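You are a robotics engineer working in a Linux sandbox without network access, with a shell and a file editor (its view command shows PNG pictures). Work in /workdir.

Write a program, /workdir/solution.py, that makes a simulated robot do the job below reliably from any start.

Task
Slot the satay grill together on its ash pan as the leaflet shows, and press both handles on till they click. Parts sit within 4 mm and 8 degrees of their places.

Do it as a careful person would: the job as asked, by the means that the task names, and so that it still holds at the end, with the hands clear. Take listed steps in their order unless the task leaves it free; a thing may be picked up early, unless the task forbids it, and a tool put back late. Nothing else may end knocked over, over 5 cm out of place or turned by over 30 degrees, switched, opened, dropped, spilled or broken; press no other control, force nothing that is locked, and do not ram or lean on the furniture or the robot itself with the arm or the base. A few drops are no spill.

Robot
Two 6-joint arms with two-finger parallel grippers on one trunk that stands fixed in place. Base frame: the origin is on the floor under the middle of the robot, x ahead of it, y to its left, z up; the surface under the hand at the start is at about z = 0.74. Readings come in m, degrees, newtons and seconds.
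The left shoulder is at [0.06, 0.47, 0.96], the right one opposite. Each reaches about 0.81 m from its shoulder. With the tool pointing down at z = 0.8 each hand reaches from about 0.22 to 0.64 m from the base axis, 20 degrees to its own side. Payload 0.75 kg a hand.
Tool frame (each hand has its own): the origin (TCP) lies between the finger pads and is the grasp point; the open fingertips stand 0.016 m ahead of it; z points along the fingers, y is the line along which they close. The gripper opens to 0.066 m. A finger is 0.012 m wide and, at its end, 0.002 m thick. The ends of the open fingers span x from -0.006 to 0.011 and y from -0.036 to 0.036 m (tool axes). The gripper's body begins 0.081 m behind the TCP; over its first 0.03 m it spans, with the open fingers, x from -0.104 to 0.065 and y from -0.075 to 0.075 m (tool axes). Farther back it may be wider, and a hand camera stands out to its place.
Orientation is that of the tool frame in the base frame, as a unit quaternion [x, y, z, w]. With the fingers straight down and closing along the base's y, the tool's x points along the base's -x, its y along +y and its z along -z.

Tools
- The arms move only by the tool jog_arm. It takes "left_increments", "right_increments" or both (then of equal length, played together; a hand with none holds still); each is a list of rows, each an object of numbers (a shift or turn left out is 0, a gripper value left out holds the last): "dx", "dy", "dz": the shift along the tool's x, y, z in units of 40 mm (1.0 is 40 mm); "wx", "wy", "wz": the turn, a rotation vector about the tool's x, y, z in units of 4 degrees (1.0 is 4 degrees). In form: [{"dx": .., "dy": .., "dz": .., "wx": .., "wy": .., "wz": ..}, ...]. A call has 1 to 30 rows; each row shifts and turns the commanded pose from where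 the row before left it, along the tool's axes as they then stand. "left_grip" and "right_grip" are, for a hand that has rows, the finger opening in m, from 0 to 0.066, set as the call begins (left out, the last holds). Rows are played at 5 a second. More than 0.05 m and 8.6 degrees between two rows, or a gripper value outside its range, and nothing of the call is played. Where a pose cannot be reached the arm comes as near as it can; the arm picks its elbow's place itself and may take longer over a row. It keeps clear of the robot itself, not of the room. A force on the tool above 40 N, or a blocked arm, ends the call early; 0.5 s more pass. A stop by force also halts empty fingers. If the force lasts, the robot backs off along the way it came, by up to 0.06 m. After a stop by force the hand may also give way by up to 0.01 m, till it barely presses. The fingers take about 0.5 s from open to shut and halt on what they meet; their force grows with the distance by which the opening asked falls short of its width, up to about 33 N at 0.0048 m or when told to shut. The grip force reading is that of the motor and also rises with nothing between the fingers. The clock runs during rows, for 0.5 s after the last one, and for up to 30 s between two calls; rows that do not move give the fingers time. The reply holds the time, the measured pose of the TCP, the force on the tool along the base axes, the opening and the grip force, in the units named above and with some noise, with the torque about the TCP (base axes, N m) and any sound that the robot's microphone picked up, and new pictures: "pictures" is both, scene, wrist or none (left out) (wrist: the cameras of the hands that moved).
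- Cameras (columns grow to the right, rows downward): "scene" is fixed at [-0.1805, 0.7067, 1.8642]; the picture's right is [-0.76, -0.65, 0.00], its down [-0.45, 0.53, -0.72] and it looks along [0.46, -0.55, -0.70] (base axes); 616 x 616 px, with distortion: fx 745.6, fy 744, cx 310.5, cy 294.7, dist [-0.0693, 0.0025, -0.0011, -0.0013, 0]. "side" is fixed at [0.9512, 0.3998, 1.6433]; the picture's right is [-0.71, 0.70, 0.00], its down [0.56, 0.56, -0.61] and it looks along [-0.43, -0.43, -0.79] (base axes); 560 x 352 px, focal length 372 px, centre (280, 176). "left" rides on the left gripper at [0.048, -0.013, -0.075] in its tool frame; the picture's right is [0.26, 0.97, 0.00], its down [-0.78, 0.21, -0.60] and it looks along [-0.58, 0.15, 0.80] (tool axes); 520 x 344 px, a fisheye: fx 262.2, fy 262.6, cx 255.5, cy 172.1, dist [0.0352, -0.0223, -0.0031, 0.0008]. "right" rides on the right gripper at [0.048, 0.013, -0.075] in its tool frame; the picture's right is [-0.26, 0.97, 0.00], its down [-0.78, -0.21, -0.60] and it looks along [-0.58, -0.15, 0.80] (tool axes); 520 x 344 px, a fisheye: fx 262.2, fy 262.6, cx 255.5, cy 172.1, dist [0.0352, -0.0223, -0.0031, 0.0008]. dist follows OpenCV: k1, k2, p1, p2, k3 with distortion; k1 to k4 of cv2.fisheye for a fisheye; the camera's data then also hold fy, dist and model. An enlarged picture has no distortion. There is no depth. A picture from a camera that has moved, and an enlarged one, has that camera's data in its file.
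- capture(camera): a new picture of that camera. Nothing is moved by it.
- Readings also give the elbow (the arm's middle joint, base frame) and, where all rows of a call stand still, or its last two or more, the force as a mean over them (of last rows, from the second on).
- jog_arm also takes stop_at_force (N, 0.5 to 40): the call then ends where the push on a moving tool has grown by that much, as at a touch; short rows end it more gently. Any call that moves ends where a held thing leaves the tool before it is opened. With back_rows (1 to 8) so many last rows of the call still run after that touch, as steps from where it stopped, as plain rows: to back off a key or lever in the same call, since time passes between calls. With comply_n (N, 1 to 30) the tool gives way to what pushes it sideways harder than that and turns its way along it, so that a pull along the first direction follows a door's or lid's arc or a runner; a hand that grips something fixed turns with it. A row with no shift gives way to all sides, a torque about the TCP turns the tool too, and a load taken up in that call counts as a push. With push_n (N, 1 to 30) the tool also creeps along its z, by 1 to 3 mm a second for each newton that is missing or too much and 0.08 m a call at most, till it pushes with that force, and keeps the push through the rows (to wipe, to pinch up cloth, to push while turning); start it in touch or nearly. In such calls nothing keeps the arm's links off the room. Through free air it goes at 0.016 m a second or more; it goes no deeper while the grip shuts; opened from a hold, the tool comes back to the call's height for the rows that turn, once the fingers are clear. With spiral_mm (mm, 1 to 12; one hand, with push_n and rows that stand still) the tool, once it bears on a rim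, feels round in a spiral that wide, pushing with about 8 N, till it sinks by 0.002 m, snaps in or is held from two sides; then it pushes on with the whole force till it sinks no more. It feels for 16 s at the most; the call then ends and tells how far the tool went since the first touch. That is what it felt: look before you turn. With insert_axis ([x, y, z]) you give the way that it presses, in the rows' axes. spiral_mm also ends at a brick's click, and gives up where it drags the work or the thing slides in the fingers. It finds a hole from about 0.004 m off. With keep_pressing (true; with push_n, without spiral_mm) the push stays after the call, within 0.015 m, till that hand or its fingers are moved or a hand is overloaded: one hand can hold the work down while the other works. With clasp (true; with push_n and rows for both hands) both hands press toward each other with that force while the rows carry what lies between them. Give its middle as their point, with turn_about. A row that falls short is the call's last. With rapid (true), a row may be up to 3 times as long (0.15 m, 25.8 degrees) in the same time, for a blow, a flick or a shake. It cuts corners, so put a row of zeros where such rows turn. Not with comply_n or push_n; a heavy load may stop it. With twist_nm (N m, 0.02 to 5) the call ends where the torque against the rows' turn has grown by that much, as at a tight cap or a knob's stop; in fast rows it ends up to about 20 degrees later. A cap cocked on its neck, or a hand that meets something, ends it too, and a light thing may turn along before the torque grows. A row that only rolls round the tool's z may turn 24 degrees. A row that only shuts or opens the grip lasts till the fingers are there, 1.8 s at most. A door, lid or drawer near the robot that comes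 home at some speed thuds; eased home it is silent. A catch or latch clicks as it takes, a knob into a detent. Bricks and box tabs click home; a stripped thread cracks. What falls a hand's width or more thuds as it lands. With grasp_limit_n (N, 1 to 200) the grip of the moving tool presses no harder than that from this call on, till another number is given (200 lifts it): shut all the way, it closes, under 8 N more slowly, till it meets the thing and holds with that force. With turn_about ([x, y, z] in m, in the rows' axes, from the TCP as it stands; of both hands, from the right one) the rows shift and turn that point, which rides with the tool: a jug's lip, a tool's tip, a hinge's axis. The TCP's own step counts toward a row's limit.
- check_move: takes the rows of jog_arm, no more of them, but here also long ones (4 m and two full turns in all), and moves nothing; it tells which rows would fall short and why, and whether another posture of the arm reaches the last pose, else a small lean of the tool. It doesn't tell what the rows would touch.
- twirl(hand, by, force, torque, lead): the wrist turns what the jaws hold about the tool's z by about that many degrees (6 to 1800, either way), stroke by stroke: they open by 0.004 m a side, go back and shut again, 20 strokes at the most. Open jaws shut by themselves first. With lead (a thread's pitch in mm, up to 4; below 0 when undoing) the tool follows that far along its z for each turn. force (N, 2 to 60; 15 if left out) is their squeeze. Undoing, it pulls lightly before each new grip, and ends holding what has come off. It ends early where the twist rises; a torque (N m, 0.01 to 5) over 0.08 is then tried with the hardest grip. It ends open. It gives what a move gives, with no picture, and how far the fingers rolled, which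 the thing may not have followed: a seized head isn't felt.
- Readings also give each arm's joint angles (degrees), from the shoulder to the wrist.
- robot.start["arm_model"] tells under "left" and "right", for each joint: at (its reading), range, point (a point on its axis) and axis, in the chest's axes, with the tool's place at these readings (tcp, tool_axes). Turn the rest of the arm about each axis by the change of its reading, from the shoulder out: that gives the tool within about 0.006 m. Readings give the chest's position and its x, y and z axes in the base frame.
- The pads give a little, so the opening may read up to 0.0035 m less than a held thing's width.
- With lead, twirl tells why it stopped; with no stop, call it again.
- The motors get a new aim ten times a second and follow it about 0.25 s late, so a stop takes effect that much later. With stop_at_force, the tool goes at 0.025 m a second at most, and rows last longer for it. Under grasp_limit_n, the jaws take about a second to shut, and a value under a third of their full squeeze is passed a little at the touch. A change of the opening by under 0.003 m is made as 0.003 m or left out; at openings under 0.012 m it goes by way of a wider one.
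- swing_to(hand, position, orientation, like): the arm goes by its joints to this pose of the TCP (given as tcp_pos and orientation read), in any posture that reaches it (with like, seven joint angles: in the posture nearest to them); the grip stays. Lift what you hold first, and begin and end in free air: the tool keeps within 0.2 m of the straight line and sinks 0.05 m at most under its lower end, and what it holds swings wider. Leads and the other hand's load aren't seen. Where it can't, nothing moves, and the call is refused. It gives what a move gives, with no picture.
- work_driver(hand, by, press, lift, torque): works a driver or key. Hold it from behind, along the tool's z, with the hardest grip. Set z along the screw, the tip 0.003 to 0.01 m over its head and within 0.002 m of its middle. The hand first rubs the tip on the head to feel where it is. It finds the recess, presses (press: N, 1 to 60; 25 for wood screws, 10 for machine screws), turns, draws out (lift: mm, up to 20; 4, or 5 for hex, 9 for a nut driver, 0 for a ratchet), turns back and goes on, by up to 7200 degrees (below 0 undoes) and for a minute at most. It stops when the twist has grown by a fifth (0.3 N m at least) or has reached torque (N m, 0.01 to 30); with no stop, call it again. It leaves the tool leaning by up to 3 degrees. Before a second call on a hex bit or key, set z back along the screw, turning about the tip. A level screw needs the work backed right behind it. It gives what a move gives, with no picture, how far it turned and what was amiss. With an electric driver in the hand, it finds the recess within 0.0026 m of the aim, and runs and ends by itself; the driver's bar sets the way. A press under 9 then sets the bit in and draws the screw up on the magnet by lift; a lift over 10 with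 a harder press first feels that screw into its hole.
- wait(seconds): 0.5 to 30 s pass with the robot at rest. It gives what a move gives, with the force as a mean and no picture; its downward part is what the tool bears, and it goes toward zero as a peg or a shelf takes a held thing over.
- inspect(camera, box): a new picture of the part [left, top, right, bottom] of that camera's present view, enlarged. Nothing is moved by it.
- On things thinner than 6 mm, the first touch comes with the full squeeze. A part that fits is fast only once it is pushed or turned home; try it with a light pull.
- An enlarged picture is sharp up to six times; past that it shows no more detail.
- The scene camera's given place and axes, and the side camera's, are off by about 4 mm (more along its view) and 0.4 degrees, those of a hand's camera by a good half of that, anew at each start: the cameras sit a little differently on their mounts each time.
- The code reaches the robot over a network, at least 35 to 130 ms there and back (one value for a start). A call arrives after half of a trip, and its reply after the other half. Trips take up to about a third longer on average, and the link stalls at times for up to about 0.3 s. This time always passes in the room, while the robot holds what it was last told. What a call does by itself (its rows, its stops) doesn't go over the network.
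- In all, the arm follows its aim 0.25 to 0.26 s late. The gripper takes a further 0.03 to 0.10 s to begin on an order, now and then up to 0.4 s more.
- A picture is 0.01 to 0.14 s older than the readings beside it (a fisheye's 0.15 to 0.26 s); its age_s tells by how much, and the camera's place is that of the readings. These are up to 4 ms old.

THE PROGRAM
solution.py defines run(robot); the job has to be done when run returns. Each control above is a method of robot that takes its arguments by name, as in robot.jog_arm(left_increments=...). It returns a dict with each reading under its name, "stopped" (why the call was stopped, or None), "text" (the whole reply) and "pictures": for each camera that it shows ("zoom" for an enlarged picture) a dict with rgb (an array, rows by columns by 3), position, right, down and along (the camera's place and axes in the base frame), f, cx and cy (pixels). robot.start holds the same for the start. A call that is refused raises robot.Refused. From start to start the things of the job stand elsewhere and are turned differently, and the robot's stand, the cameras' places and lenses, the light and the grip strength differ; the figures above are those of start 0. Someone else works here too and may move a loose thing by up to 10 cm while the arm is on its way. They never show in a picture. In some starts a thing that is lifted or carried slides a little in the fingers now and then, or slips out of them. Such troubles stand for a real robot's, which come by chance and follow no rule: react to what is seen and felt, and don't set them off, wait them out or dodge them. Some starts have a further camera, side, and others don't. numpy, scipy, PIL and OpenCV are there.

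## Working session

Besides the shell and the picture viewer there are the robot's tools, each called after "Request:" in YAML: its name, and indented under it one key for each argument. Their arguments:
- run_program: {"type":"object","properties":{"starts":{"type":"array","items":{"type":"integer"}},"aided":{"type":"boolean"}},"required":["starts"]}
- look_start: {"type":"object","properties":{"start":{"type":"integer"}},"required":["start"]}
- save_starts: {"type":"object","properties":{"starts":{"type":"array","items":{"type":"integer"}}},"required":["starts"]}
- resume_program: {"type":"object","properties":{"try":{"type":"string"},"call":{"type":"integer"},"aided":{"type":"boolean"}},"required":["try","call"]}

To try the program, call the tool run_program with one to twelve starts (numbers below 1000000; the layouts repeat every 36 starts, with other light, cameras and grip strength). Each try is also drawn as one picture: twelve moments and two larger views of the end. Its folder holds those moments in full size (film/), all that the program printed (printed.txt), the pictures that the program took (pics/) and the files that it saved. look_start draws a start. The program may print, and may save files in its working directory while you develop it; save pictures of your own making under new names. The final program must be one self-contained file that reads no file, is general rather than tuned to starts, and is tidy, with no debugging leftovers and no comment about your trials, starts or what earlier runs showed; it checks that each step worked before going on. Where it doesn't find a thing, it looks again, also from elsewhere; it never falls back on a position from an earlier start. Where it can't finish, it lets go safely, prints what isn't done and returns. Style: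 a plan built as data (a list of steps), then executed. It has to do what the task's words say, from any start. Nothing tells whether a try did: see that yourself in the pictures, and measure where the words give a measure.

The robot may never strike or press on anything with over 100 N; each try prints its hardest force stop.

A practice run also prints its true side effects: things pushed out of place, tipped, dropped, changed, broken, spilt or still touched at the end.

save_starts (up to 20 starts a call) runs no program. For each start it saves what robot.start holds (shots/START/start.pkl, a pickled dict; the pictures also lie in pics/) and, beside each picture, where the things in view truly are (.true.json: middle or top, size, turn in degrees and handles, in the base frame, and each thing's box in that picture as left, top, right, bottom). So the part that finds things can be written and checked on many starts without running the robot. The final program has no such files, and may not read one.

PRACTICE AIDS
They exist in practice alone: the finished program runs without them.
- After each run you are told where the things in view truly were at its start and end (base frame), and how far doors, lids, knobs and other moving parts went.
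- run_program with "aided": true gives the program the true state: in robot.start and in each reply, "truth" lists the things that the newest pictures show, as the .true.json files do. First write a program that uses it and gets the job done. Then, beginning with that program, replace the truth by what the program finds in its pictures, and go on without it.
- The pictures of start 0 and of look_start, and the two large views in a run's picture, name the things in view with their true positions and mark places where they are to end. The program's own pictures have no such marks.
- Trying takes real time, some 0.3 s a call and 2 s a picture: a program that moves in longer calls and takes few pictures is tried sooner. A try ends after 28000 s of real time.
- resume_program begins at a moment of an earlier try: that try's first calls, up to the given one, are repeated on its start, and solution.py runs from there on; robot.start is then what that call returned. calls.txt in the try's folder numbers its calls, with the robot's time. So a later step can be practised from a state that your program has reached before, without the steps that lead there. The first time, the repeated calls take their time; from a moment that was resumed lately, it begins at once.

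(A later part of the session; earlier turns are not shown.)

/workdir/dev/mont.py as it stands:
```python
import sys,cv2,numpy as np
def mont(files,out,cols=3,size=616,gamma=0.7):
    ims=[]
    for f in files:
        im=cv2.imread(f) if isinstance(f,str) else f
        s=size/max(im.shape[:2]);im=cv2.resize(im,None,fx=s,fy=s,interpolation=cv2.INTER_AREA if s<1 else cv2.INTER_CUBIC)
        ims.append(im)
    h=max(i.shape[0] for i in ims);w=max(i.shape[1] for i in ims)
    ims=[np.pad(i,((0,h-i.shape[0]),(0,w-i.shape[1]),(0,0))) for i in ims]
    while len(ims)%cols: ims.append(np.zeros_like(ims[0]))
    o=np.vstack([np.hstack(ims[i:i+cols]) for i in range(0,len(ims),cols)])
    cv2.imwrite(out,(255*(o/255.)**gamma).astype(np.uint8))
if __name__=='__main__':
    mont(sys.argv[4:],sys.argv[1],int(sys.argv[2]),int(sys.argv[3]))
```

```bash
cd /workdir; cat src/50_cell.py; cat dev/e4.py; cat dev/lib.py dev/devrun.py; cat solution.py | head -30
```

```text
# --------------------------------------------------------------------- the work place

def tool_pose(place, heading=0, lean=0, spin=0):
    """The tool pointing down, leant forward towards a heading, and spun about its own axis."""
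    return pose(place, turn(Z, heading) @ turn(Y, 180 - lean) @ turn(Z, spin))


class Cell:
    """The robot, the things in front of it, and the means to look at them and to move among them."""

    def __init__(self, robot):
        self.robot = robot
        self.arms = [Arm(robot, name) for name in HANDS]
        self.cameras = {name: Frame(camera_pose(picture), doubt=spread(5, 0.4))
                        for name, picture in robot.start["pictures"].items() if name not in HANDS}
        self.fixed_cameras = list(self.cameras)
        self.cameras.update({arm.name: arm.camera for arm in self.arms})
        self.lenses = {name: View(robot.start["pictures"][name], frame) for name, frame in self.cameras.items()}
        self.board = Frame(pose(), shape=BOARD)
        self.pan = Frame(pose((*np.multiply(NEST, MM), 0)), self.board, PAN)
        self.table, self.keep_out = (Frame(pose(), self.board, shape, traced=False) for shape in (TABLE, KEEP_OUT))
        self.parts = [Frame(pose((x * MM, y * MM, 0), turn(Z, yaw)), self.board, SHAPES[kind], kind=kind)
                      for kind, x, y, yaw in RACKS]

    def other(self, arm):
        return self.arms[1 - self.arms.index(arm)]

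    def things(self):
        return [self.board, self.pan, self.table, self.keep_out] + self.parts

    def bodies(self):
        return self.things() + [body for arm in self.arms for body in arm.gripper + arm.links]

    # Pictures.

    def picture(self, camera):
        return View(self.robot.capture(camera=camera)["pictures"][camera], self.cameras[camera])

    def close_up(self, camera, centre, radius):
        """An enlarged picture of the ball around centre, cut from inside the camera's view."""
        lens = self.lenses[camera]
        half = lens.focal[0] * np.arctan(radius / np.linalg.norm(centre - lens.frame.pose[:3, 3]))
        half = np.clip(half, lens.size[0] / 12, lens.size[1] * (0.42 if lens.fisheye else 0.49))
        room = lens.size / 2 * (np.array([0.75, 0.9]) if lens.fisheye else 1) - half
        middle = np.clip(lens.project(centre), lens.size / 2 - room, lens.size / 2 + room)
        box = np.r_[middle - half, middle + half].astype(int).tolist()
        return View(self.robot.inspect(camera=camera, box=box)["pictures"]["zoom"], lens.frame)

    # Calibration.

    def find_board(self):
        """Find the board in the fixed cameras, then set those cameras right by it."""
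        views, found = [self.picture(name) for name in self.fixed_cameras], []
        for x, y, yaw in itertools.product(np.arange(0.40, 0.65, 0.04), np.arange(-0.18, 0.16, 0.04), (0,)):
            self.board.local, self.board.doubt = pose((x, y, 0.75), turn(Z, yaw)), spread((15, 15, 1), (0.2, 0.2, 2))
            found.append((fit(views[:1], self.bodies(), [self.board], guesses=4), self.board.local))
        best = max(found, key=lambda f: f[0])[1]
        self.board.local = pose((*best[:2, 3], 0.75), turn(Z, np.arctan2(best[1, 0], best[0, 0]) / DEG))
        for name, view in zip(self.fixed_cameras, views):
            view.frame.doubt = spread(10, 0.6)
            fit([view], self.bodies(), [view.frame], self.things(), guesses=30)
        if views[0].match < 0.4:
            raise Trouble("the kitting board is not in sight")
        for name, view in zip(self.fixed_cameras, views):
            closer = [self.close_up(name, apply(self.board.pose, (0, y, 0.02)), 0.2) for y in (-0.28, 0, 0.28)]
            view.frame.doubt = spread(4, 0.2)
            fit(closer, self.bodies(), [view.frame], self.things())
            log('fixed camera', name, [(round(v.seen), round(v.match, 2)) for v in [view] + closer])

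    def calibrate(self, arm):
        """Learn the camera's seat from the fingers, and the arm's errors from views of the board."""
        shots = []
        for y, height, heading, lean, spin, opening in SURVEY:
            place = apply(self.board.pose, (-0.08, arm.side * y, height))
            tries = (tool_pose(place + share * (arm.shoulder - place) * (1, 1, 0), -arm.side * heading, lean, -arm.side * spin)
                     for share in np.arange(0, 0.5, 0.02))
            self.travel(arm, arm.joints_for(next(T for T in tries if arm.stretch(T) < 0.57)), grip=opening)
            shots.append((arm.joints, arm.opening, self.picture(arm.name)))
        arm.camera.doubt = spread(2, 0.25)
        for q, opening, view in shots * 2:
            arm.posture(q, opening)
            arm.camera.doubt = arm.camera.doubt + spread(0.1, 0.005)
            fit([view], arm.gripper, [arm.camera])
        log('mount', arm.name, arm.camera.local[:3, 3] / MM, [round(v.match, 2) for _, _, v in shots])

        def sight(shot):
            arm.joints, opening, view = shot
            arm.posture(arm.joints, opening)
            arm.hand.doubt = arm.doubt() + spread(1.5, 0.3)
            return fit([view], self.bodies(), [arm.hand], self.things(), guesses=60, rounds=5)

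        for shot in sorted(shots, key=sight, reverse=True):
            sight(shot)
            log('  sight', round(shot[2].seen), round(shot[2].match, 2), mmdeg(untwist(inverse(arm.modelled(arm.joints, arm.errors)) @ arm.hand.local)))
            if shot[2].match > 0.55:
                arm.calibrate()
        arm.read(arm.reply)
        log('errors', arm.errors[:6], mmdeg(arm.errors[6:12]), mmdeg(arm.errors[12:]))
        if len(arm.sightings) < 3:
            raise Trouble(f"the {arm.name} hand's camera does not make out the board")

    # Moving among the things.

    def room(self, arm, q, opening=None, ignore=(), enough=0.03):
        """The clearance that the arm and its load would have at these joint angles."""
        other = self.other(arm)
        movers = arm.gripper + arm.links + ([arm.held] if arm.held else [])
        arm.posture(q, arm.opening if opening is None else opening)
        least = clearance([b for b in movers if b not in ignore],
                          [b for b in self.things() + other.gripper + other.links if b not in movers and b not in ignore], enough)
        arm.posture(arm.joints, arm.opening)
        return least

    def route(self, arm, goal, ignore=(), margin=0.025):
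        """Rows of joint angles that lead to the goal clear of everything, or None."""
        ends = [(arm.chain(q)[-1], self.room(arm, q, ignore=ignore)) for q in (arm.joints, goal)]
        if ends[1][1] < 0:
            return None

        def leg(a, b):
            marks = [arm.chain(a + (b - a) * share)[-1] for share in np.linspace(0, 1, 7)]
            rows = 6 * max(max(np.divide(gap(A, B), (0.042, 7.5))) for A, B in zip(marks, marks[1:]))
            return [a + (b - a) * share for share in eased(rows)] if rows > 1e-6 else []

        def clear(q):
            T = arm.chain(q)[-1]
            needed = min([margin] + [room - MM + 0.1 * max(gap(T, end)[0] - 0.03, 0) for end, room in ends])
            return self.room(arm, q, ignore=ignore, enough=margin + MM) >= needed

        lifts = sorted(itertools.product((0, 7, 15, 28), repeat=2), key=sum)
        up = np.array([0, -1, 0, 0, 0.3, 0])
        detours = [[arm.joints + up * a, goal + up * b] for a, b in lifts]
        detours += [[a, np.r_[RESTING[:5], (a[5] + b[5]) / 2], b] for a, b in detours]
        for stations in detours:
            stations = [arm.joints, *np.clip(stations, *JOINT_RANGE.T), goal]
            path = [q for a, b in zip(stations, stations[1:]) for q in leg(a, b)] or [goal]
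            if all(clear(q) and clear((q + last) / 2) for q, last in zip(path, [arm.joints] + path)):
                return path
        return None

    def travel(self, arm, goal, **options):
        """Go to joint angles through free air; the other arm makes way if it has to."""
        for _ in range(4):
            path = self.route(arm, goal)
            other = self.other(arm)
            if path is None and np.abs(other.joints - RESTING)[:3].max() > 5:
                other.follow(self.route(other, np.r_[RESTING[:5], other.joints[5]]) or [other.joints])
                path = self.route(arm, goal)
            if path is None:
                raise Trouble(f"the {arm.name} arm finds no free way")
            stopped = arm.follow(path, **options)
            log('travel', arm.name, len(path), 'err', arm.joints - goal, stopped or '')
            if not stopped:
                return
        raise Trouble(f"the {arm.name} arm is held up")

    def glide(self, arm, goal, pace=0.012, within=0.5 * MM, point=(0, 0, 0), **options):
        """Move straight through free air till a point that rides with the tool is where it should be."""
        for k in range(5):
            stopped = arm.follow(arm.line(goal, pace), **options)
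            miss = gap(arm.hand.pose @ pose(point), goal @ pose(point))
            if miss[0] < within and miss[1] < 500 * within:
                break
        log('glide', arm.name, k + 1, 'miss %.2f mm %.2f deg' % (miss[0] / MM, miss[1]), stopped or '')


# Hand poses for the calibration: along the board, height, heading, lean, spin and opening.
SURVEY = [(0.25, 0.22, 0, 0, 0, 0.066), (0.22, 0.20, 45, 5, 45, 0.04), (0.14, 0.20, 85, 30, 100, 0.02),
          (0.05, 0.20, 50, 40, 150, 0.066), (0.08, 0.19, 0, 30, 70, 0.03), (0.06, 0.19, 30, 10, -10, 0.066)]


import sys;sys.path.insert(0,'/workdir/dev')
from lib import *
def main(robot):
    c=Cell(robot);L,R=c.arms;c.board.local=pose((0.5,0,0.75))
    for a in c.arms: c.travel(a,RESTING)
    c.find_board();log(c.board.local[:3,3])
    for a in c.arms: c.calibrate(a);c.travel(a,RESTING)
    c.travel(R,R.joints_for(tool_pose(apply(c.pan.pose,(-0.13,-0.05,0.17)),55,25)))
    def look(name,p):
        ctr=apply(p.pose,(0,0,0.04));vs=[c.picture('left'),c.close_up('right',ctr,0.13),c.close_up('scene',ctr,0.13)]
        for a in c.arms:a.hand.doubt=a.doubt()
        p.doubt=spread(3,3);T0=p.local;H0=L.hand.local;fit(vs,c.bodies(),[L.hand,R.hand,p],guesses=40)
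        log(name,'w',L.opening,L.reply['left_finger_force'],L.reply['left_force'],'inhand',mmdeg(untwist(inverse(G)@inverse(p.pose)@L.hand.pose)),'hand',mmdeg(untwist(inverse(H0)@L.hand.local)),round(p.seen),round(p.match,2));snap(name,vs,c.bodies());L.believe_sighting()
    for p,G,seat in((c.parts[0],tool_pose((0,0,0.094),0,20),pose((0,0.1,0.004))),(c.parts[3],tool_pose((0.018,0,0.058),180,30),None)):
        T=p.pose@G;log('strain',L.strain(T))
        c.travel(L,L.joints_for(T@pose(-0.045*Z)),grip=0.03);c.glide(L,T);L.rest(2);look('open',p)
        L.rest(5,grip=0);p.attach(L.hand);L.held=p;look('closed',p);log(L.reply['text'])
        c.glide(L,shifted(T,0.04*Z));L.rest(3);look('lifted',p)
        H=pose(apply(c.pan.pose,(-0.08,0.12,0.2)),T[:3,:3]);c.travel(L,L.joints_for(H));look('hover',p)
        for ax,an in((X,12),(X,-12),(Y,-30),(Y,0)):
            c.glide(L,H@turned(ax,an),0.03,0.003);look(f'tilt{an}',p)
        S=c.pan.pose@seat if seat is not None else c.board.pose@pose((0.052,0.29,0),turn(Z,90))
        c.travel(L,L.joints_for(shifted(S,0.035*Z)@inverse(p.local)));L.rest();look('above',p)
        c.glide(L,shifted(S,0.021*Z)@inverse(p.local),point=p.local[:3,3]);L.rest();look('near',p);log('rel',mmdeg(untwist(inverse(S)@p.pose)))
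        for z in (14,8,2,-3,-10,-20):
            L.follow(L.line(shifted(S,z*MM*Z)@inverse(p.local),0.003),free=False);log(z,mmdeg(untwist(inverse(S)@p.pose)),L.reply['left_force'])
        L.rest(2);look('down',p);L.rest(3,grip=0.02);p.attach(c.board);L.held=None;c.glide(L,L.hand.pose@pose(-0.04*Z));look('released',p);log('rel',mmdeg(untwist(inverse(S)@p.pose)))
run=wrap(main)
import os
os.environ['OPENBLAS_NUM_THREADS']='1'
import glob,json,pickle,time,sys
for _f in sorted(glob.glob('/workdir/src/*.py')): exec(compile(open(_f).read(),_f,'exec'))
np.set_printoptions(suppress=True,precision=2,linewidth=170)
from mont import mont
def loadpic(f):
    f=f[:-4] if f.endswith('.png') else f
    j=json.load(open(f+'.json'));j['rgb']=cv2.imread(f+'.png')[:,:,::-1].copy();return j
def overlay(view,bodies,s=2,wanted=None):
    im=cv2.resize(view.rgb[:,:,::-1].astype(np.uint8),None,fx=s,fy=s,interpolation=cv2.INTER_CUBIC)
    t=trace(view,bodies,wanted or [b for b in bodies if b.traced],4)
    if t is None: return im
    o,m=search(view,t,np.full(len(t.body),4.));ok=((np.abs(o)<1.0)&(m>0.15)).any(1)
    for p,k in zip(t.pixel,ok): cv2.circle(im,tuple((((p+.5)*s-.5)*16).astype(int)),int(8*s),(0,255,0) if k else (0,0,255),-1,cv2.LINE_AA,4)
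    return im
def mmdeg(v): return np.r_[v[:3]/MM,v[3:]/DEG]
TABLE_=Shape(table=[block((-215,400),(-560,700),(-30,-10))])
def truth_scene(truth):
    b=[t for t in truth if 'board' in t['name']][0]['centre']
    board=Frame(pose((b[0],b[1],0.75)),shape=BOARD,kind='board')
    B=[board,Frame(pose(),board,TABLE_,traced=False,kind='table'),Frame(pose((0.015,0,0)),board,PAN,kind='pan')]
    for k,x,y,yaw in RACKS: B.append(Frame(pose((x*MM,y*MM,0),turn(Z,yaw)),board,SHAPES[k],kind=k))
    for t in truth:
        k=t['name'].split()[-1]
        if k in('grate','bar','handle') and t['tilt']==0:
            B.append(Frame(pose((*t['centre'][:2],t['foot_top_z'][0]),turn(Z,t['yaw']+(0 if k=='grate' else 90))),None,SHAPES[k],kind=k))
    return B
MOUNT0={'left':pose(np.array([47.67,-12.38,-74.8])*MM,Rotation.from_rotvec([-31.15,-23.98,72.44],degrees=True).as_matrix()),'right':pose(np.array([47.57,12.63,-75.0])*MM,Rotation.from_rotvec([-25.68,-33.37,100.8],degrees=True).as_matrix())}
def loadlog(run):
    """log with file names of the pictures filled in"""
    L=pickle.load(open(f'/workdir/runs/{run}/log.pkl','rb'));F={c:iter(sorted(glob.glob(f'/workdir/runs/{run}/pics/*_{c}.png'),key=lambda f:int(os.path.basename(f).split('_')[0]))) for c in('left','right','scene','side','zoom')}
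    for n,k,d in L:
        for c,p in d['pictures'].items(): p['file']=next(F[c])
    return L
exec(open('/workdir/dev/devrun.py').read())
# dev wrapper: exec'd after lib; logging + recording
_t0=time.time();_R=[None]
def log(*a):
    r=_R[0];print(f'[{len(r.log)-1 if r else 0} {time.time()-_t0:.0f}s]',*a,flush=True)
class Rec:
    def __init__(s,robot):
        s.r=robot;s.log=[('start',{},s.strip(robot.start))];s.start=robot.start;s.Refused=robot.Refused;_R[0]=s
    def strip(s,r):
        d=dict(r);d['pictures']={k:{a:b for a,b in v.items() if a!='rgb'} for k,v in r.get('pictures',{}).items()};return d
    def __getattr__(s,n):
        if n.startswith('__'): raise AttributeError(n)
        f=getattr(s.r,n)
        def g(**k):
            t=time.time();r=f(**k);d=s.strip(r);d['wall']=time.time()-t;s.log.append((n,k,d));return r
        return g
    def save(s): pickle.dump(s.log,open('log.pkl','wb'))
def snap(name,views,bodies,wanted=None):
    if _R[0] is None: return
    ims=[overlay(v,bodies,1.25,wanted) for v in views];mont(ims,f'o{len(_R[0].log)-1:04d}_{name}.jpg'.replace(' ','_'),len(ims),650,0.75)
def wrap(main):
    def run(robot):
        import traceback
        r=Rec(robot)
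        try: main(r)
        except Exception: traceback.print_exc(file=sys.stdout)
        r.save();print('\n'*3000)
    return run
import sys;sys.path.insert(0,'/workdir/dev')
from lib import *
def main(robot):
    c=Cell(robot);L,R=c.arms;c.board.local=pose((0.5,0,0.75))
    for a in c.arms: c.travel(a,RESTING)
    c.find_board();log(c.board.local[:3,3])
    for a in c.arms: c.calibrate(a);c.travel(a,RESTING)
    c.travel(R,R.joints_for(tool_pose(apply(c.pan.pose,(-0.13,-0.05,0.17)),55,25)))
    def look(name,p):
        ctr=apply(p.pose,(0,0,0.04));vs=[c.picture('left'),c.close_up('right',ctr,0.13),c.close_up('scene',ctr,0.13)]
        for a in c.arms:a.hand.doubt=a.doubt()
        p.doubt=spread(3,3);T0=p.local;H0=L.hand.local;fit(vs,c.bodies(),[L.hand,R.hand,p],guesses=40)
        log(name,'w',L.opening,L.reply['left_finger_force'],L.reply['left_force'],'inhand',mmdeg(untwist(inverse(G)@inverse(p.pose)@L.hand.pose)),'hand',mmdeg(untwist(inverse(H0)@L.hand.local)),round(p.seen),round(p.match,2));snap(name,vs,c.bodies());L.believe_sighting()
    for p,G,seat in((c.parts[0],tool_pose((0,0,0.094),0,20),pose((0,0.1,0.004))),(c.parts[3],tool_pose((0.018,0,0.058),180,30),None)):
        T=p.pose@G;log('strain',L.strain(T))
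        c.travel(L,L.joints_for(T@pose(-0.045*Z)),grip=0.03);c.glide(L,T);L.rest(2);look('open',p)
        L.rest(5,grip=0);p.attach(L.hand);L.held=p;look('closed',p);log(L.reply['text'])
        c.glide(L,shifted(T,0.04*Z));L.rest(3);look('lifted',p)
        H=pose(apply(c.pan.pose,(-0.08,0.12,0.2)),T[:3,:3]);c.travel(L,L.joints_for(H));look('hover',p)
        for ax,an in((X,12),(X,-12),(Y,-30),(Y,0)):
            c.glide(L,H@turned(ax,an),0.03,0.003);look(f'tilt{an}',p)
        S=c.pan.pose@seat if seat is not None else c.board.pose@pose((0.052,0.29,0),turn(Z,90))
        c.travel(L,L.joints_for(shifted(S,0.035*Z)@inverse(p.local)));L.rest();look('above',p)
        c.glide(L,shifted(S,0.021*Z)@inverse(p.local),point=p.local[:3,3]);L.rest();look('near',p);log('rel',mmdeg(untwist(inverse(S)@p.pose)))
        for z in (14,8,2,-3,-10,-20):
            L.follow(L.line(shifted(S,z*MM*Z)@inverse(p.local),0.003),free=False);log(z,mmdeg(untwist(inverse(S)@p.pose)),L.reply['left_force'])
        L.rest(2);look('down',p);L.rest(3,grip=0.02);p.attach(c.board);L.held=None;c.glide(L,L.hand.pose@pose(-0.04*Z));look('released',p);log('rel',mmdeg(untwist(inverse(S)@p.pose)))
run=wrap(main)
```

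Request:
run_program:
  starts: [0]
  aided: true

```text
start 0: the program ran to its end; ended at 190 s after 185 calls; force stops 0; side effects: none; picture: runs/006_start0/film.png
truly, at the start (base frame, m): end plate middle [0.44, 0.18, 0.802], turned -90.0 degrees; end plate middle [0.44, 0.32, 0.802], turned -90.0 degrees; dividing plate middle [0.44, 0.25, 0.781], turned -90.0 degrees; side plate middle [0.622, 0.265, 0.784], turned -90.0 degrees; side plate middle [0.562, 0.265, 0.784], turned -90.0 degrees; charcoal grate middle [0.598, -0.24, 0.773], turned -90.0 degrees; charcoal grate middle [0.684, -0.38, 0.769], turned -121.0 degrees; grill bar middle [0.444, -0.193, 0.754], turned -90.0 degrees; grill bar middle [0.444, -0.231, 0.754], turned -90.0 degrees; grill bar middle [0.339, -0.202, 0.746], turned -5.0 degrees; grill bar middle [0.444, -0.307, 0.754], turned -90.0 degrees; grill bar middle [0.444, -0.345, 0.754], turned -90.0 degrees; wooden handle middle [0.479, -0.429, 0.762], turned 98.0 degrees; wooden handle middle [0.361, -0.412, 0.762], turned -125.0 degrees; ash pan middle [0.525, -0.025, 0.76], turned -90.0 degrees; grill kitting board middle [0.51, -0.025, 0.753], turned -90.0 degrees
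truly, at the end (base frame, m): end plate middle [0.525, 0.075, 0.808], turned -90.0 degrees; end plate middle [0.44, 0.32, 0.802], turned -90.0 degrees; dividing plate middle [0.44, 0.25, 0.781], turned -90.0 degrees; side plate middle [0.622, 0.265, 0.784], turned -90.0 degrees; side plate middle [0.563, 0.264, 0.784], turned -90.0 degrees; charcoal grate middle [0.598, -0.24, 0.773], turned -90.0 degrees; charcoal grate middle [0.684, -0.38, 0.769], turned -121.0 degrees; grill bar middle [0.444, -0.193, 0.754], turned -90.0 degrees; grill bar middle [0.444, -0.231, 0.754], turned -90.0 degrees; grill bar middle [0.341, -0.202, 0.744], turned -6.0 degrees; grill bar middle [0.444, -0.307, 0.754], turned -90.0 degrees; grill bar middle [0.444, -0.345, 0.754], turned -90.0 degrees; wooden handle middle [0.479, -0.429, 0.762], turned 98.0 degrees; wooden handle middle [0.361, -0.412, 0.762], turned -125.0 degrees; ash pan middle [0.525, -0.025, 0.76], turned -90.0 degrees; grill kitting board middle [0.51, -0.025, 0.753], turned -90.0 degrees
```

```bash
cd /workdir; grep -v '^$' runs/006_start0/printed.txt | cut -c1-260; ls runs/006_start0 | head -50
```

```text
[1 2s] travel left 11 err [-0.87 -0.68 -0.22  0.98 -0.23 -0.91] 
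[2 3s] travel right 5 err [-0.23 -1.19 -0.22  0.25  0.07  0.1 ] 
[7 12s] fixed camera scene [(49, 0.94), (43, 0.89), (103, 0.9), (155, 0.88)]
[10 14s] fixed camera side [(55, 0.87), (15, 0.94), (82, 0.9), (174, 0.83)]
[10 14s] [ 0.51 -0.03  0.75]
[11 16s] travel left 8 err [ 0.04 -0.43  0.38 -0.21 -0.03  0.31] 
[13 18s] travel left 2 err [ 0.07  0.21  0.15  0.54  0.11 -0.24] 
[15 20s] travel left 7 err [ 0.05 -0.06  0.14 -0.54 -0.2   0.2 ] 
[17 24s] travel left 14 err [ 0.01  0.02 -0.68  0.22  0.41  0.06] 
[19 27s] travel left 9 err [ 0.09 -0.08  0.3   0.21 -0.36  0.43] 
[21 31s] travel left 18 err [ 0.01  0.22 -0.31 -0.37  0.18 -0.17] 
[22 33s] mount left [ 47.52 -13.35 -76.09] [0.81, 0.94, 0.83, 0.95, 0.89, 0.83]
[22 33s]   sight 142 0.9 [  5.39 -12.65  -0.01   1.36  -1.47  -6.28]
[22 33s]   sight 131 0.93 [-0.21  0.05  0.02  0.04  0.04 -0.05]
[22 33s]   sight 77 0.92 [ 1.87 -0.58  0.16  0.08 -0.12  0.04]
[22 33s]   sight 76 0.89 [0.4  0.42 0.74 0.07 0.04 0.05]
[22 33s]   sight 60 0.84 [-0.81 -0.36 -0.71 -0.23 -0.   -0.09]
[22 33s]   sight 53 0.79 [ 1.25  0.56 -0.84  0.08  0.1   0.12]
[22 33s] errors [ 0.1   0.09 -0.46  0.32 -1.57  6.28] [-10.41  -6.69  -1.75   0.01  -0.01  -0.01] [-0.05  0.15  0.16 -0.05 -0.12 -0.04]
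[23 37s] travel left 13 err [-0.02 -0.82  0.46  0.23 -0.14  0.31] 
[24 38s] travel right 6 err [-0.09  0.39 -0.26 -0.14  0.06 -0.48] 
[26 41s] travel right 2 err [-0.07  0.03  0.24  0.11 -0.19  0.06] 
[28 44s] travel right 7 err [ 0.1  -0.17  0.18 -0.32  0.03 -0.27] 
[30 47s] travel right 14 err [ 0.17  0.02  0.18  0.25 -0.47 -0.11] 
[32 51s] travel right 9 err [-0.02 -0.37  0.5   0.29  0.14  0.45] 
[34 55s] travel right 18 err [-0.12  0.37 -0.61 -0.01  0.15 -0.18] 
[35 56s] mount right [ 45.44  13.19 -74.61] [0.96, 0.97, 0.8, 0.89, 0.92, 0.9]
[35 57s]   sight 57 0.84 [ 0.34 -7.72 -8.13 -1.02  1.62  0.45]
[35 57s]   sight 41 0.9 [ 0.05 -1.44  0.44 -0.01  0.47 -0.07]
[35 57s]   sight 25 0.92 [-0.9   0.48 -0.26 -0.04  0.06 -0.02]
[35 57s]   sight 23 0.9 [-0.03 -0.78 -0.27 -0.01  0.08  0.02]
[35 57s]   sight 17 0.92 [-0.13  0.49  0.5   0.08 -0.02  0.1 ]
[35 57s]   sight 15 0.93 [-0.23 -0.2   0.46  0.13  0.08 -0.1 ]
[35 57s] errors [-1.05 -0.13  0.27  2.25  1.4  -1.85] [-0.79 -7.97  1.18  0.01 -0.03 -0.06] [-0.05  0.27  0.18  0.01  0.03 -0.01]
[36 59s] travel right 11 err [ 0.04 -0.21  0.36  0.01 -0.34  0.28] 
[37 62s] travel right 12 err [-0.05  0.05 -0.09 -0.08  0.32 -0.45] 
[37 62s] strain 0.0
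[38 65s] travel left 12 err [ 0.04  0.29 -0.01 -0.09 -0.35  0.1 ] 
[42 69s] glide left 4 miss 0.32 mm 0.13 deg 
[46 72s] open w 0.03 0.1 [-1.9, 0.9, -3.6] inhand [-0.96 -0.84 -0.68  0.09 -0.26 -0.26] hand [-0.22 -0.25  0.19 -0.07 -0.17  0.12] 49 0.9
[50 79s] closed w 0.0025 32.5 [-2.3, 3.9, 0.4] inhand [-0.26  0.15 -0.63  0.21 -0.1  -0.11] hand [ 0.44  0.01  0.17  0.01  0.2  -0.04] 41 0.89
[50 79s] t: 65.9
left_tcp_pos: [0.4427, 0.1849, 0.8442]
left_orientation: [0.054, 0.985, 0.024, 0.164]
left_force: [-2.3, 3.9, 0.4]
left_mean force: [-2.66, 3.72, -0.26]
left_ft_torque: [-0.2, -0.15, -0.11]
left_width: 0.0025
left_finger_force: 32.5
left_joint angles: [42.5, 25.8, 0.0, 98.9, -20.4, 44.0, 49.6]
left_elbow: [0.196, 0.345, 1.204]
right_tcp_pos: [0.3918, -0.0668, 0.9207]
right_orientation: [-0.458, 0.859, 0.094, 0.207]
right_force: [-3.6, -4.0, 1.5]
right_mean force: [-3.22, -4.03, 1.64]
right_ft_torque: [-0.12, 0.08, 0.03]
right_width: 0.0659
right_finger_force: 0.1
right_joint angles: [50.2, 20.1, 0.0, 93.8, 1.6, 39.8, -7.1]
right_elbow: [0.162, -0.348, 1.221]
left joints allow a turn about the tool's z of: [220.0, -120.0]
chest position: [0.0001, 0.0, 0.96]
chest axes: [[1.0, 0.0, 0.0], [0.0, 1.0, 0.0], [0.0, 0.0, 1.0]]
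[55 89s] glide left 5 miss 1.72 mm 0.17 deg 
[59 94s] lifted w 0.0025 33.0 [-4.2, 4.7, -4.9] inhand [-0.36  0.11 -0.7  -0.02 -0.01 -0.1 ] hand [-0.17 -0.02 -0.06 -0.    0.04 -0.03] 50 0.72
[60 97s] travel left 5 err [ 0.21  0.05 -0.29 -0.39  0.12  0.04] 
[63 100s] hover w 0.0025 33.2 [-11.0, 14.3, -4.5] inhand [-0.43 -0.04 -0.98  0.    0.05  0.06] hand [-0.15  0.12 -0.51  0.08 -0.02 -0.06] 48 0.92
[64 103s] glide left 1 miss 2.62 mm 0.13 deg 
[67 106s] tilt12 w 0.0025 33.1 [12.9, -12.6, -2.2] inhand [-0.5   0.2  -0.62 -0.04 -0.01 -0.19] hand [ 0.13  0.14 -0.09 -0.13  0.01 -0.03] 45 0.84
[68 109s] glide left 1 miss 2.96 mm 0.64 deg 
[71 112s] tilt-12 w 0.0025 33.0 [-12.6, 15.8, -5.3] inhand [-0.33 -0.04 -1.26  0.06 -0.    0.03] hand [-0.45 -0.4  -0.12  0.06  0.04  0.01] 75 0.88
[72 116s] glide left 1 miss 1.70 mm 0.10 deg 
[75 119s] tilt-30 w 0.0025 32.8 [8.6, -13.5, -5.2] inhand [-0.39 -0.   -1.51  0.04 -0.12 -0.06] hand [ 0.13 -0.11 -0.15  0.   -0.08  0.06] 118 0.95
[76 123s] glide left 1 miss 2.93 mm 0.51 deg 
[79 125s] tilt0 w 0.0025 32.8 [-10.5, 12.0, -5.1] inhand [-0.51 -0.02 -1.15  0.03  0.05  0.05] hand [-0.04  0.1   0.4   0.07  0.09 -0.05] 57 0.93
[80 129s] travel left 10 err [ 0.09  0.26 -0.85  0.09  0.65  0.03] 
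[84 134s] above w 0.0025 33.1 [-12.7, 12.4, -4.4] inhand [-0.39  0.07 -0.66  0.02  0.03  0.11] hand [ 0.22  0.3   0.22  0.13 -0.06 -0.02] 67 0.9
[89 142s] glide left 5 miss 1.71 mm 0.12 deg 
[93 147s] near w 0.0025 33.0 [3.2, -3.0, -2.6] inhand [-0.3  -0.04 -1.41  0.18 -0.18  0.09] hand [ 0.08 -0.06 -0.36 -0.03 -0.09  0.03] 71 0.88
[93 147s] rel [ 0.82 -0.59 22.28  0.08 -0.01 -0.09]
[94 149s] 14 [-0.69  0.33 12.91  0.1   0.19 -0.12] [-1.6, 1.3, 1.6]
[95 153s] 8 [-0.59  0.9   7.17  0.15  0.18 -0.02] [0.5, 0.1, 2.1]
[96 157s] 2 [-0.54  1.02  2.87  0.18  0.02  0.03] [-0.2, -0.9, 2.2]
[97 161s] -3 [ 0.4  -0.46  1.1  -0.08 -0.33 -0.17] [8.5, -11.0, 11.5]
[98 165s] -10 [ 1.28 -2.13  1.04 -0.17 -0.77 -0.54] [1.7, -4.0, 13.9]
[99 172s] -20 [ 2.69 -5.61  1.09 -0.69 -1.4  -0.76] [0.0, -4.7, 20.8]
[103 177s] down w 0.0026 33.0 [6.6, -5.3, -0.6] inhand [-0.02  0.21 -1.02  1.61 -1.63  0.25] hand [-0.08  0.12 -0.08 -0.   -0.02 -0.02] 59 0.88
[109 188s] glide left 5 miss 1.06 mm 0.22 deg 
[112 192s] released w 0.0195 0.1 [-11.3, 12.6, -1.8] inhand [  2.04   0.12 -39.77   0.42  -1.29   0.47] hand [ 0.22  0.14  0.3   0.05  0.01 -0.01] 74 0.91
[112 192s] rel [ 0.31 -0.21  1.5  -0.05 -0.12 -0.26]
[112 192s] strain 0.0
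[113 196s] travel left 24 err [-0.3   0.17 -0.17 -0.3   0.09 -0.87] 
[117 200s] glide left 4 miss 0.26 mm 0.05 deg 
[121 204s] open w 0.0295 0.0 [-7.9, 2.0, -1.5] inhand [-0.7  -0.4  -0.71  0.16  0.24 -0.13] hand [-0.6  -0.27 -0.38  0.2   0.29 -0.18] 127 0.82
[125 212s] closed w 0.0028 33.5 [-4.3, 0.1, -0.2] inhand [-0.84 -0.04 -0.9   0.04  0.11  0.18] hand [ 0.03  0.07 -0.01  0.09 -0.14  0.09] 114 0.81
[125 212s] t: 134.9
left_tcp_pos: [0.5616, 0.2827, 0.8096]
left_orientation: [0.724, 0.641, -0.183, 0.179]
left_force: [-4.3, 0.1, -0.2]
left_mean force: [-3.96, 0.21, 0.19]
left_ft_torque: [-0.1, -0.28, 0.2]
left_width: 0.0028
left_finger_force: 33.5
left_joint angles: [9.9, 45.1, 0.0, 74.1, 33.8, 62.2, -103.6]
left_elbow: [0.3108, 0.4261, 1.129]
right_tcp_pos: [0.3913, -0.0661, 0.9174]
right_orientation: [-0.459, 0.859, 0.094, 0.206]
right_force: [-0.4, -0.5, 0.0]
right_mean force: [-0.62, -0.49, 0.68]
right_ft_torque: [0.0, -0.01, -0.03]
right_width: 0.0659
right_finger_force: 0.0
right_joint angles: [50.2, 20.6, 0.0, 93.7, 1.7, 39.7, -7.1]
right_elbow: [0.1629, -0.3462, 1.22]
left joints allow a turn about the tool's z of: [70.0, -270.0]
chest position: [-0.0001, -0.0, 0.9599]
chest axes: [[1.0, 0.0, -0.0001], [0.0, 1.0, 0.0], [0.0001, 0.0, 1.0]]
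[130 224s] glide left 5 miss 1.38 mm 0.14 deg 
[134 230s] lifted w 0.0028 33.6 [11.2, -2.2, -5.3] inhand [-0.76  0.01 -0.78 -0.21  0.15  0.08] hand [-0.09 -0.15 -0.01 -0.1   0.13 -0.05] 121 0.77
[135 236s] travel left 14 err [ 0.22 -0.39  0.27  0.2  -0.25  0.11] 
[138 239s] hover w 0.0028 32.5 [1.3, 0.2, 0.8] inhand [-0.66 -0.14 -1.61 -0.28 -0.01 -0.01] hand [ 0.54 -0.34 -1.02  0.01 -0.16 -0.  ] 125 0.91
[139 242s] glide left 1 miss 1.19 mm 0.49 deg 
[142 245s] tilt12 w 0.0028 32.8 [-16.1, 8.7, -5.4] inhand [-0.4  -0.19 -1.92 -0.28 -0.02  0.04] hand [ 0.5   0.28 -0.9   0.14 -0.06 -0.05] 133 0.91
[143 249s] glide left 1 miss 1.80 mm 0.59 deg 
[146 252s] tilt-12 w 0.0028 32.8 [14.8, -9.5, -4.7] inhand [-0.53 -0.08 -1.73 -0.28  0.04 -0.09] hand [-0.39 -0.58  0.22 -0.1   0.08  0.03] 98 0.88
[147 256s] glide left 1 miss 1.90 mm 0.73 deg 
[150 259s] tilt-30 w 0.0028 32.9 [-0.7, -0.5, 1.1] inhand [-0.3  -0.08 -1.44 -0.35  0.12  0.02] hand [ 0.63 -0.06  0.01  0.11 -0.05  0.07] 152 0.84
[151 263s] glide left 1 miss 1.55 mm 0.61 deg 
[154 267s] tilt0 w 0.0028 33.3 [-12.5, 9.4, -3.9] inhand [-0.6  -0.11 -1.57 -0.34  0.   -0.06] hand [-0.46  0.24 -0.19 -0.03 -0.06 -0.08] 140 0.93
[155 272s] travel left 14 err [-0.24 -0.01 -0.64 -0.02 -0.02 -0.45] 
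[159 277s] above w 0.0028 32.7 [-2.7, 0.4, -3.7] inhand [-0.72 -0.   -1.19 -0.56  0.23 -0.06] hand [-0.69  0.39  0.38 -0.21  0.28  0.06] 121 0.79
[164 285s] glide left 5 miss 2.45 mm 0.44 deg 
[168 289s] near w 0.0028 32.5 [-3.5, 0.2, -3.6] inhand [-0.77 -0.05 -1.   -0.31 -0.02  0.02] hand [ 0.07 -0.04 -0.12  0.2  -0.15  0.05] 120 0.82
[168 289s] rel [-0.24  2.85 20.75  0.58 -0.02 -0.07]
[169 293s] 14 [ 0.41  0.79 13.71  0.11  0.13 -0.08] [-4.0, 0.9, 1.0]
[170 297s] 8 [-0.02  0.52  8.73  0.07 -0.   -0.08] [-7.2, 1.9, 0.5]
[171 302s] 2 [-0.22  0.72  2.64 -0.01  0.07 -0.03] [2.6, 0.2, 1.4]
[172 306s] -3 [-0.89 -0.72  0.22 -0.27  0.28  0.1 ] [-6.7, 2.1, 3.0]
[173 310s] -10 [-0.94 -1.25  0.13 -0.24  0.41  0.24] [-20.7, 5.3, 10.3]
[174 317s] -20 [-1.15 -2.22 -0.09 -0.39  0.94  0.65] [-13.4, 7.6, 23.4]
[178 323s] down w 0.0028 33.2 [7.3, -0.6, -2.6] inhand [-0.52 -0.29 -1.   -1.19 -1.23 -0.01] hand [-0.08 -0.01 -0.05 -0.04 -0.07 -0.02] 112 0.81
[182 333s] glide left 3 miss 0.48 mm 0.16 deg 
[185 336s] released w 0.0198 0.1 [-12.6, 2.9, 2.4] inhand [  1.08  -1.61 -39.8   -0.41  -1.23  -0.31] hand [-0.11 -0.07  0.1  -0.01  0.18 -0.02] 122 0.76
[185 336s] rel [-0.72 -0.4  -0.1   0.05 -0.05 -0.  ]
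calls.txt
film
film.png
log.pkl
o0046_open.jpg
o0050_closed.jpg
o0059_lifted.jpg
o0063_hover.jpg
o0067_tilt12.jpg
o0071_tilt-12.jpg
o0075_tilt-30.jpg
o0079_tilt0.jpg
o0084_above.jpg
o0093_near.jpg
o0103_down.jpg
o0112_released.jpg
o0121_open.jpg
o0125_closed.jpg
o0134_lifted.jpg
o0138_hover.jpg
o0142_tilt12.jpg
o0146_tilt-12.jpg
o0150_tilt-30.jpg
o0154_tilt0.jpg
o0159_above.jpg
o0168_near.jpg
o0178_down.jpg
o0185_released.jpg
pics
printed.txt
solution.py
```

View /workdir/runs/006_start0/o0093_near.jpg

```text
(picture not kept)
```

View /workdir/runs/006_start0/film.png

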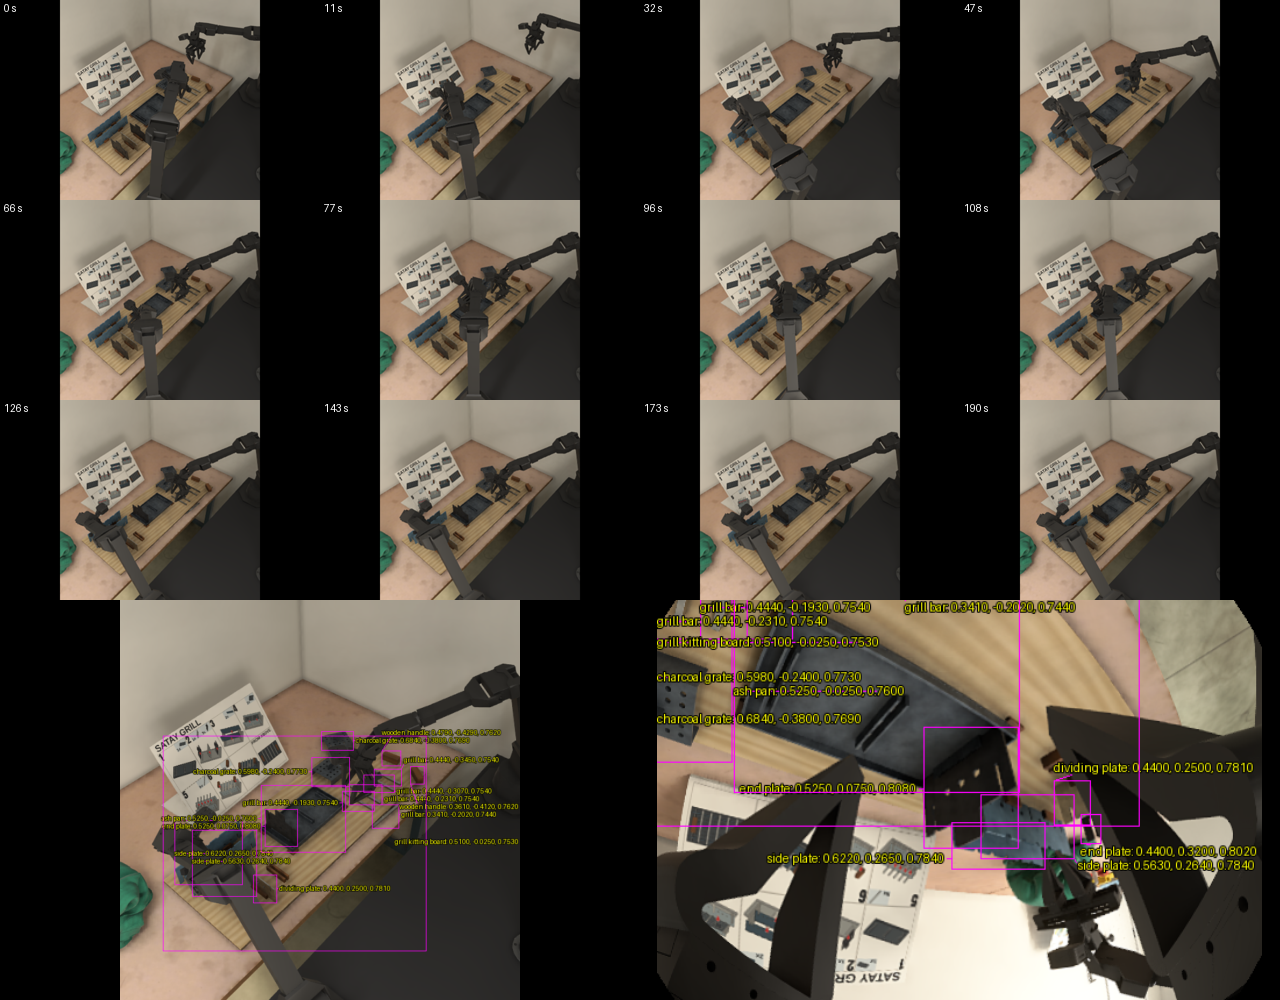

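```bash
cd /workdir
python3 - <<'E'
import pickle,numpy as np
L=pickle.load(open('/workdir/runs/006_start0/log.pkl','rb'))
import collections
w=collections.defaultdict(list)
for n,k,d in L[1:]:
    rows=len(k.get('left_increments',k.get('right_increments',[])))
    w[n].append((rows,d['wall']))
for n,v in w.items():
    v=np.array(v);print(n,len(v),v.sum(0))
for i,(n,k,d) in enumerate(L):
    if n=='jog_arm' and 38<i<110: print(i,len(k.get('left_increments',k.get('right_increments',[]))),round(d['wall'],1),d['t'])
print([t for t in L[112][2].get('truth',[]) if 'end' in t['name'] or 'pan' in t['name']])
E
```

```text
jog_arm 93 [548.         225.28290272]
capture 38 [ 0.         43.92533994]
inspect 54 [ 0.         53.46352768]
39 7 1.4 59.6
40 2 1.2 60.6
41 2 0.8 61.6
42 2 0.7 62.6
43 2 0.7 63.6
47 5 2.8 65.9
51 7 4.5 68.6
52 2 1.4 69.7
53 2 1.3 70.7
54 2 1.4 71.7
55 2 1.6 72.7
56 3 1.5 73.9
60 6 2.9 76.4
64 5 2.6 78.7
68 7 3.1 81.3
72 9 3.6 84.4
76 9 3.5 87.5
80 11 3.7 90.9
81 1 1.5 91.8
85 5 2.4 94.0
86 2 1.3 95.0
87 2 1.3 96.0
88 2 1.8 97.0
89 2 1.4 98.0
90 1 1.2 99.0
94 6 2.7 101.4
95 5 3.8 103.0
96 5 4.1 104.7
97 5 3.7 106.3
98 7 4.3 108.3
99 11 6.4 111.1
100 2 2.1 112.1
104 3 2.8 114.0
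105 7 4.0 116.0
106 2 1.7 117.0
107 2 0.8 118.1
108 2 0.8 119.1
109 2 0.8 120.1
[{'name': 'end plate', 'centre': [0.525, 0.075, 0.808], 'size': [0.003, 0.125, 0.104], 'yaw': -90.0, 'tilt': 0, 'foot_top_z': [0.756, 0.86]}, {'name': 'end plate', 'centre': [0.44, 0.32, 0.802], 'size': [0.003, 0.125, 0.104], 'yaw': -90.0, 'tilt': 0, 'foot_top_z': [0.75, 0.854]}, {'name': 'ash pan', 'centre': [0.525, -0.025, 0.76], 'size': [0.244, 0.132, 0.02], 'yaw': -90.0, 'tilt': 0, 'foot_top_z': [0.75, 0.77]}]
```

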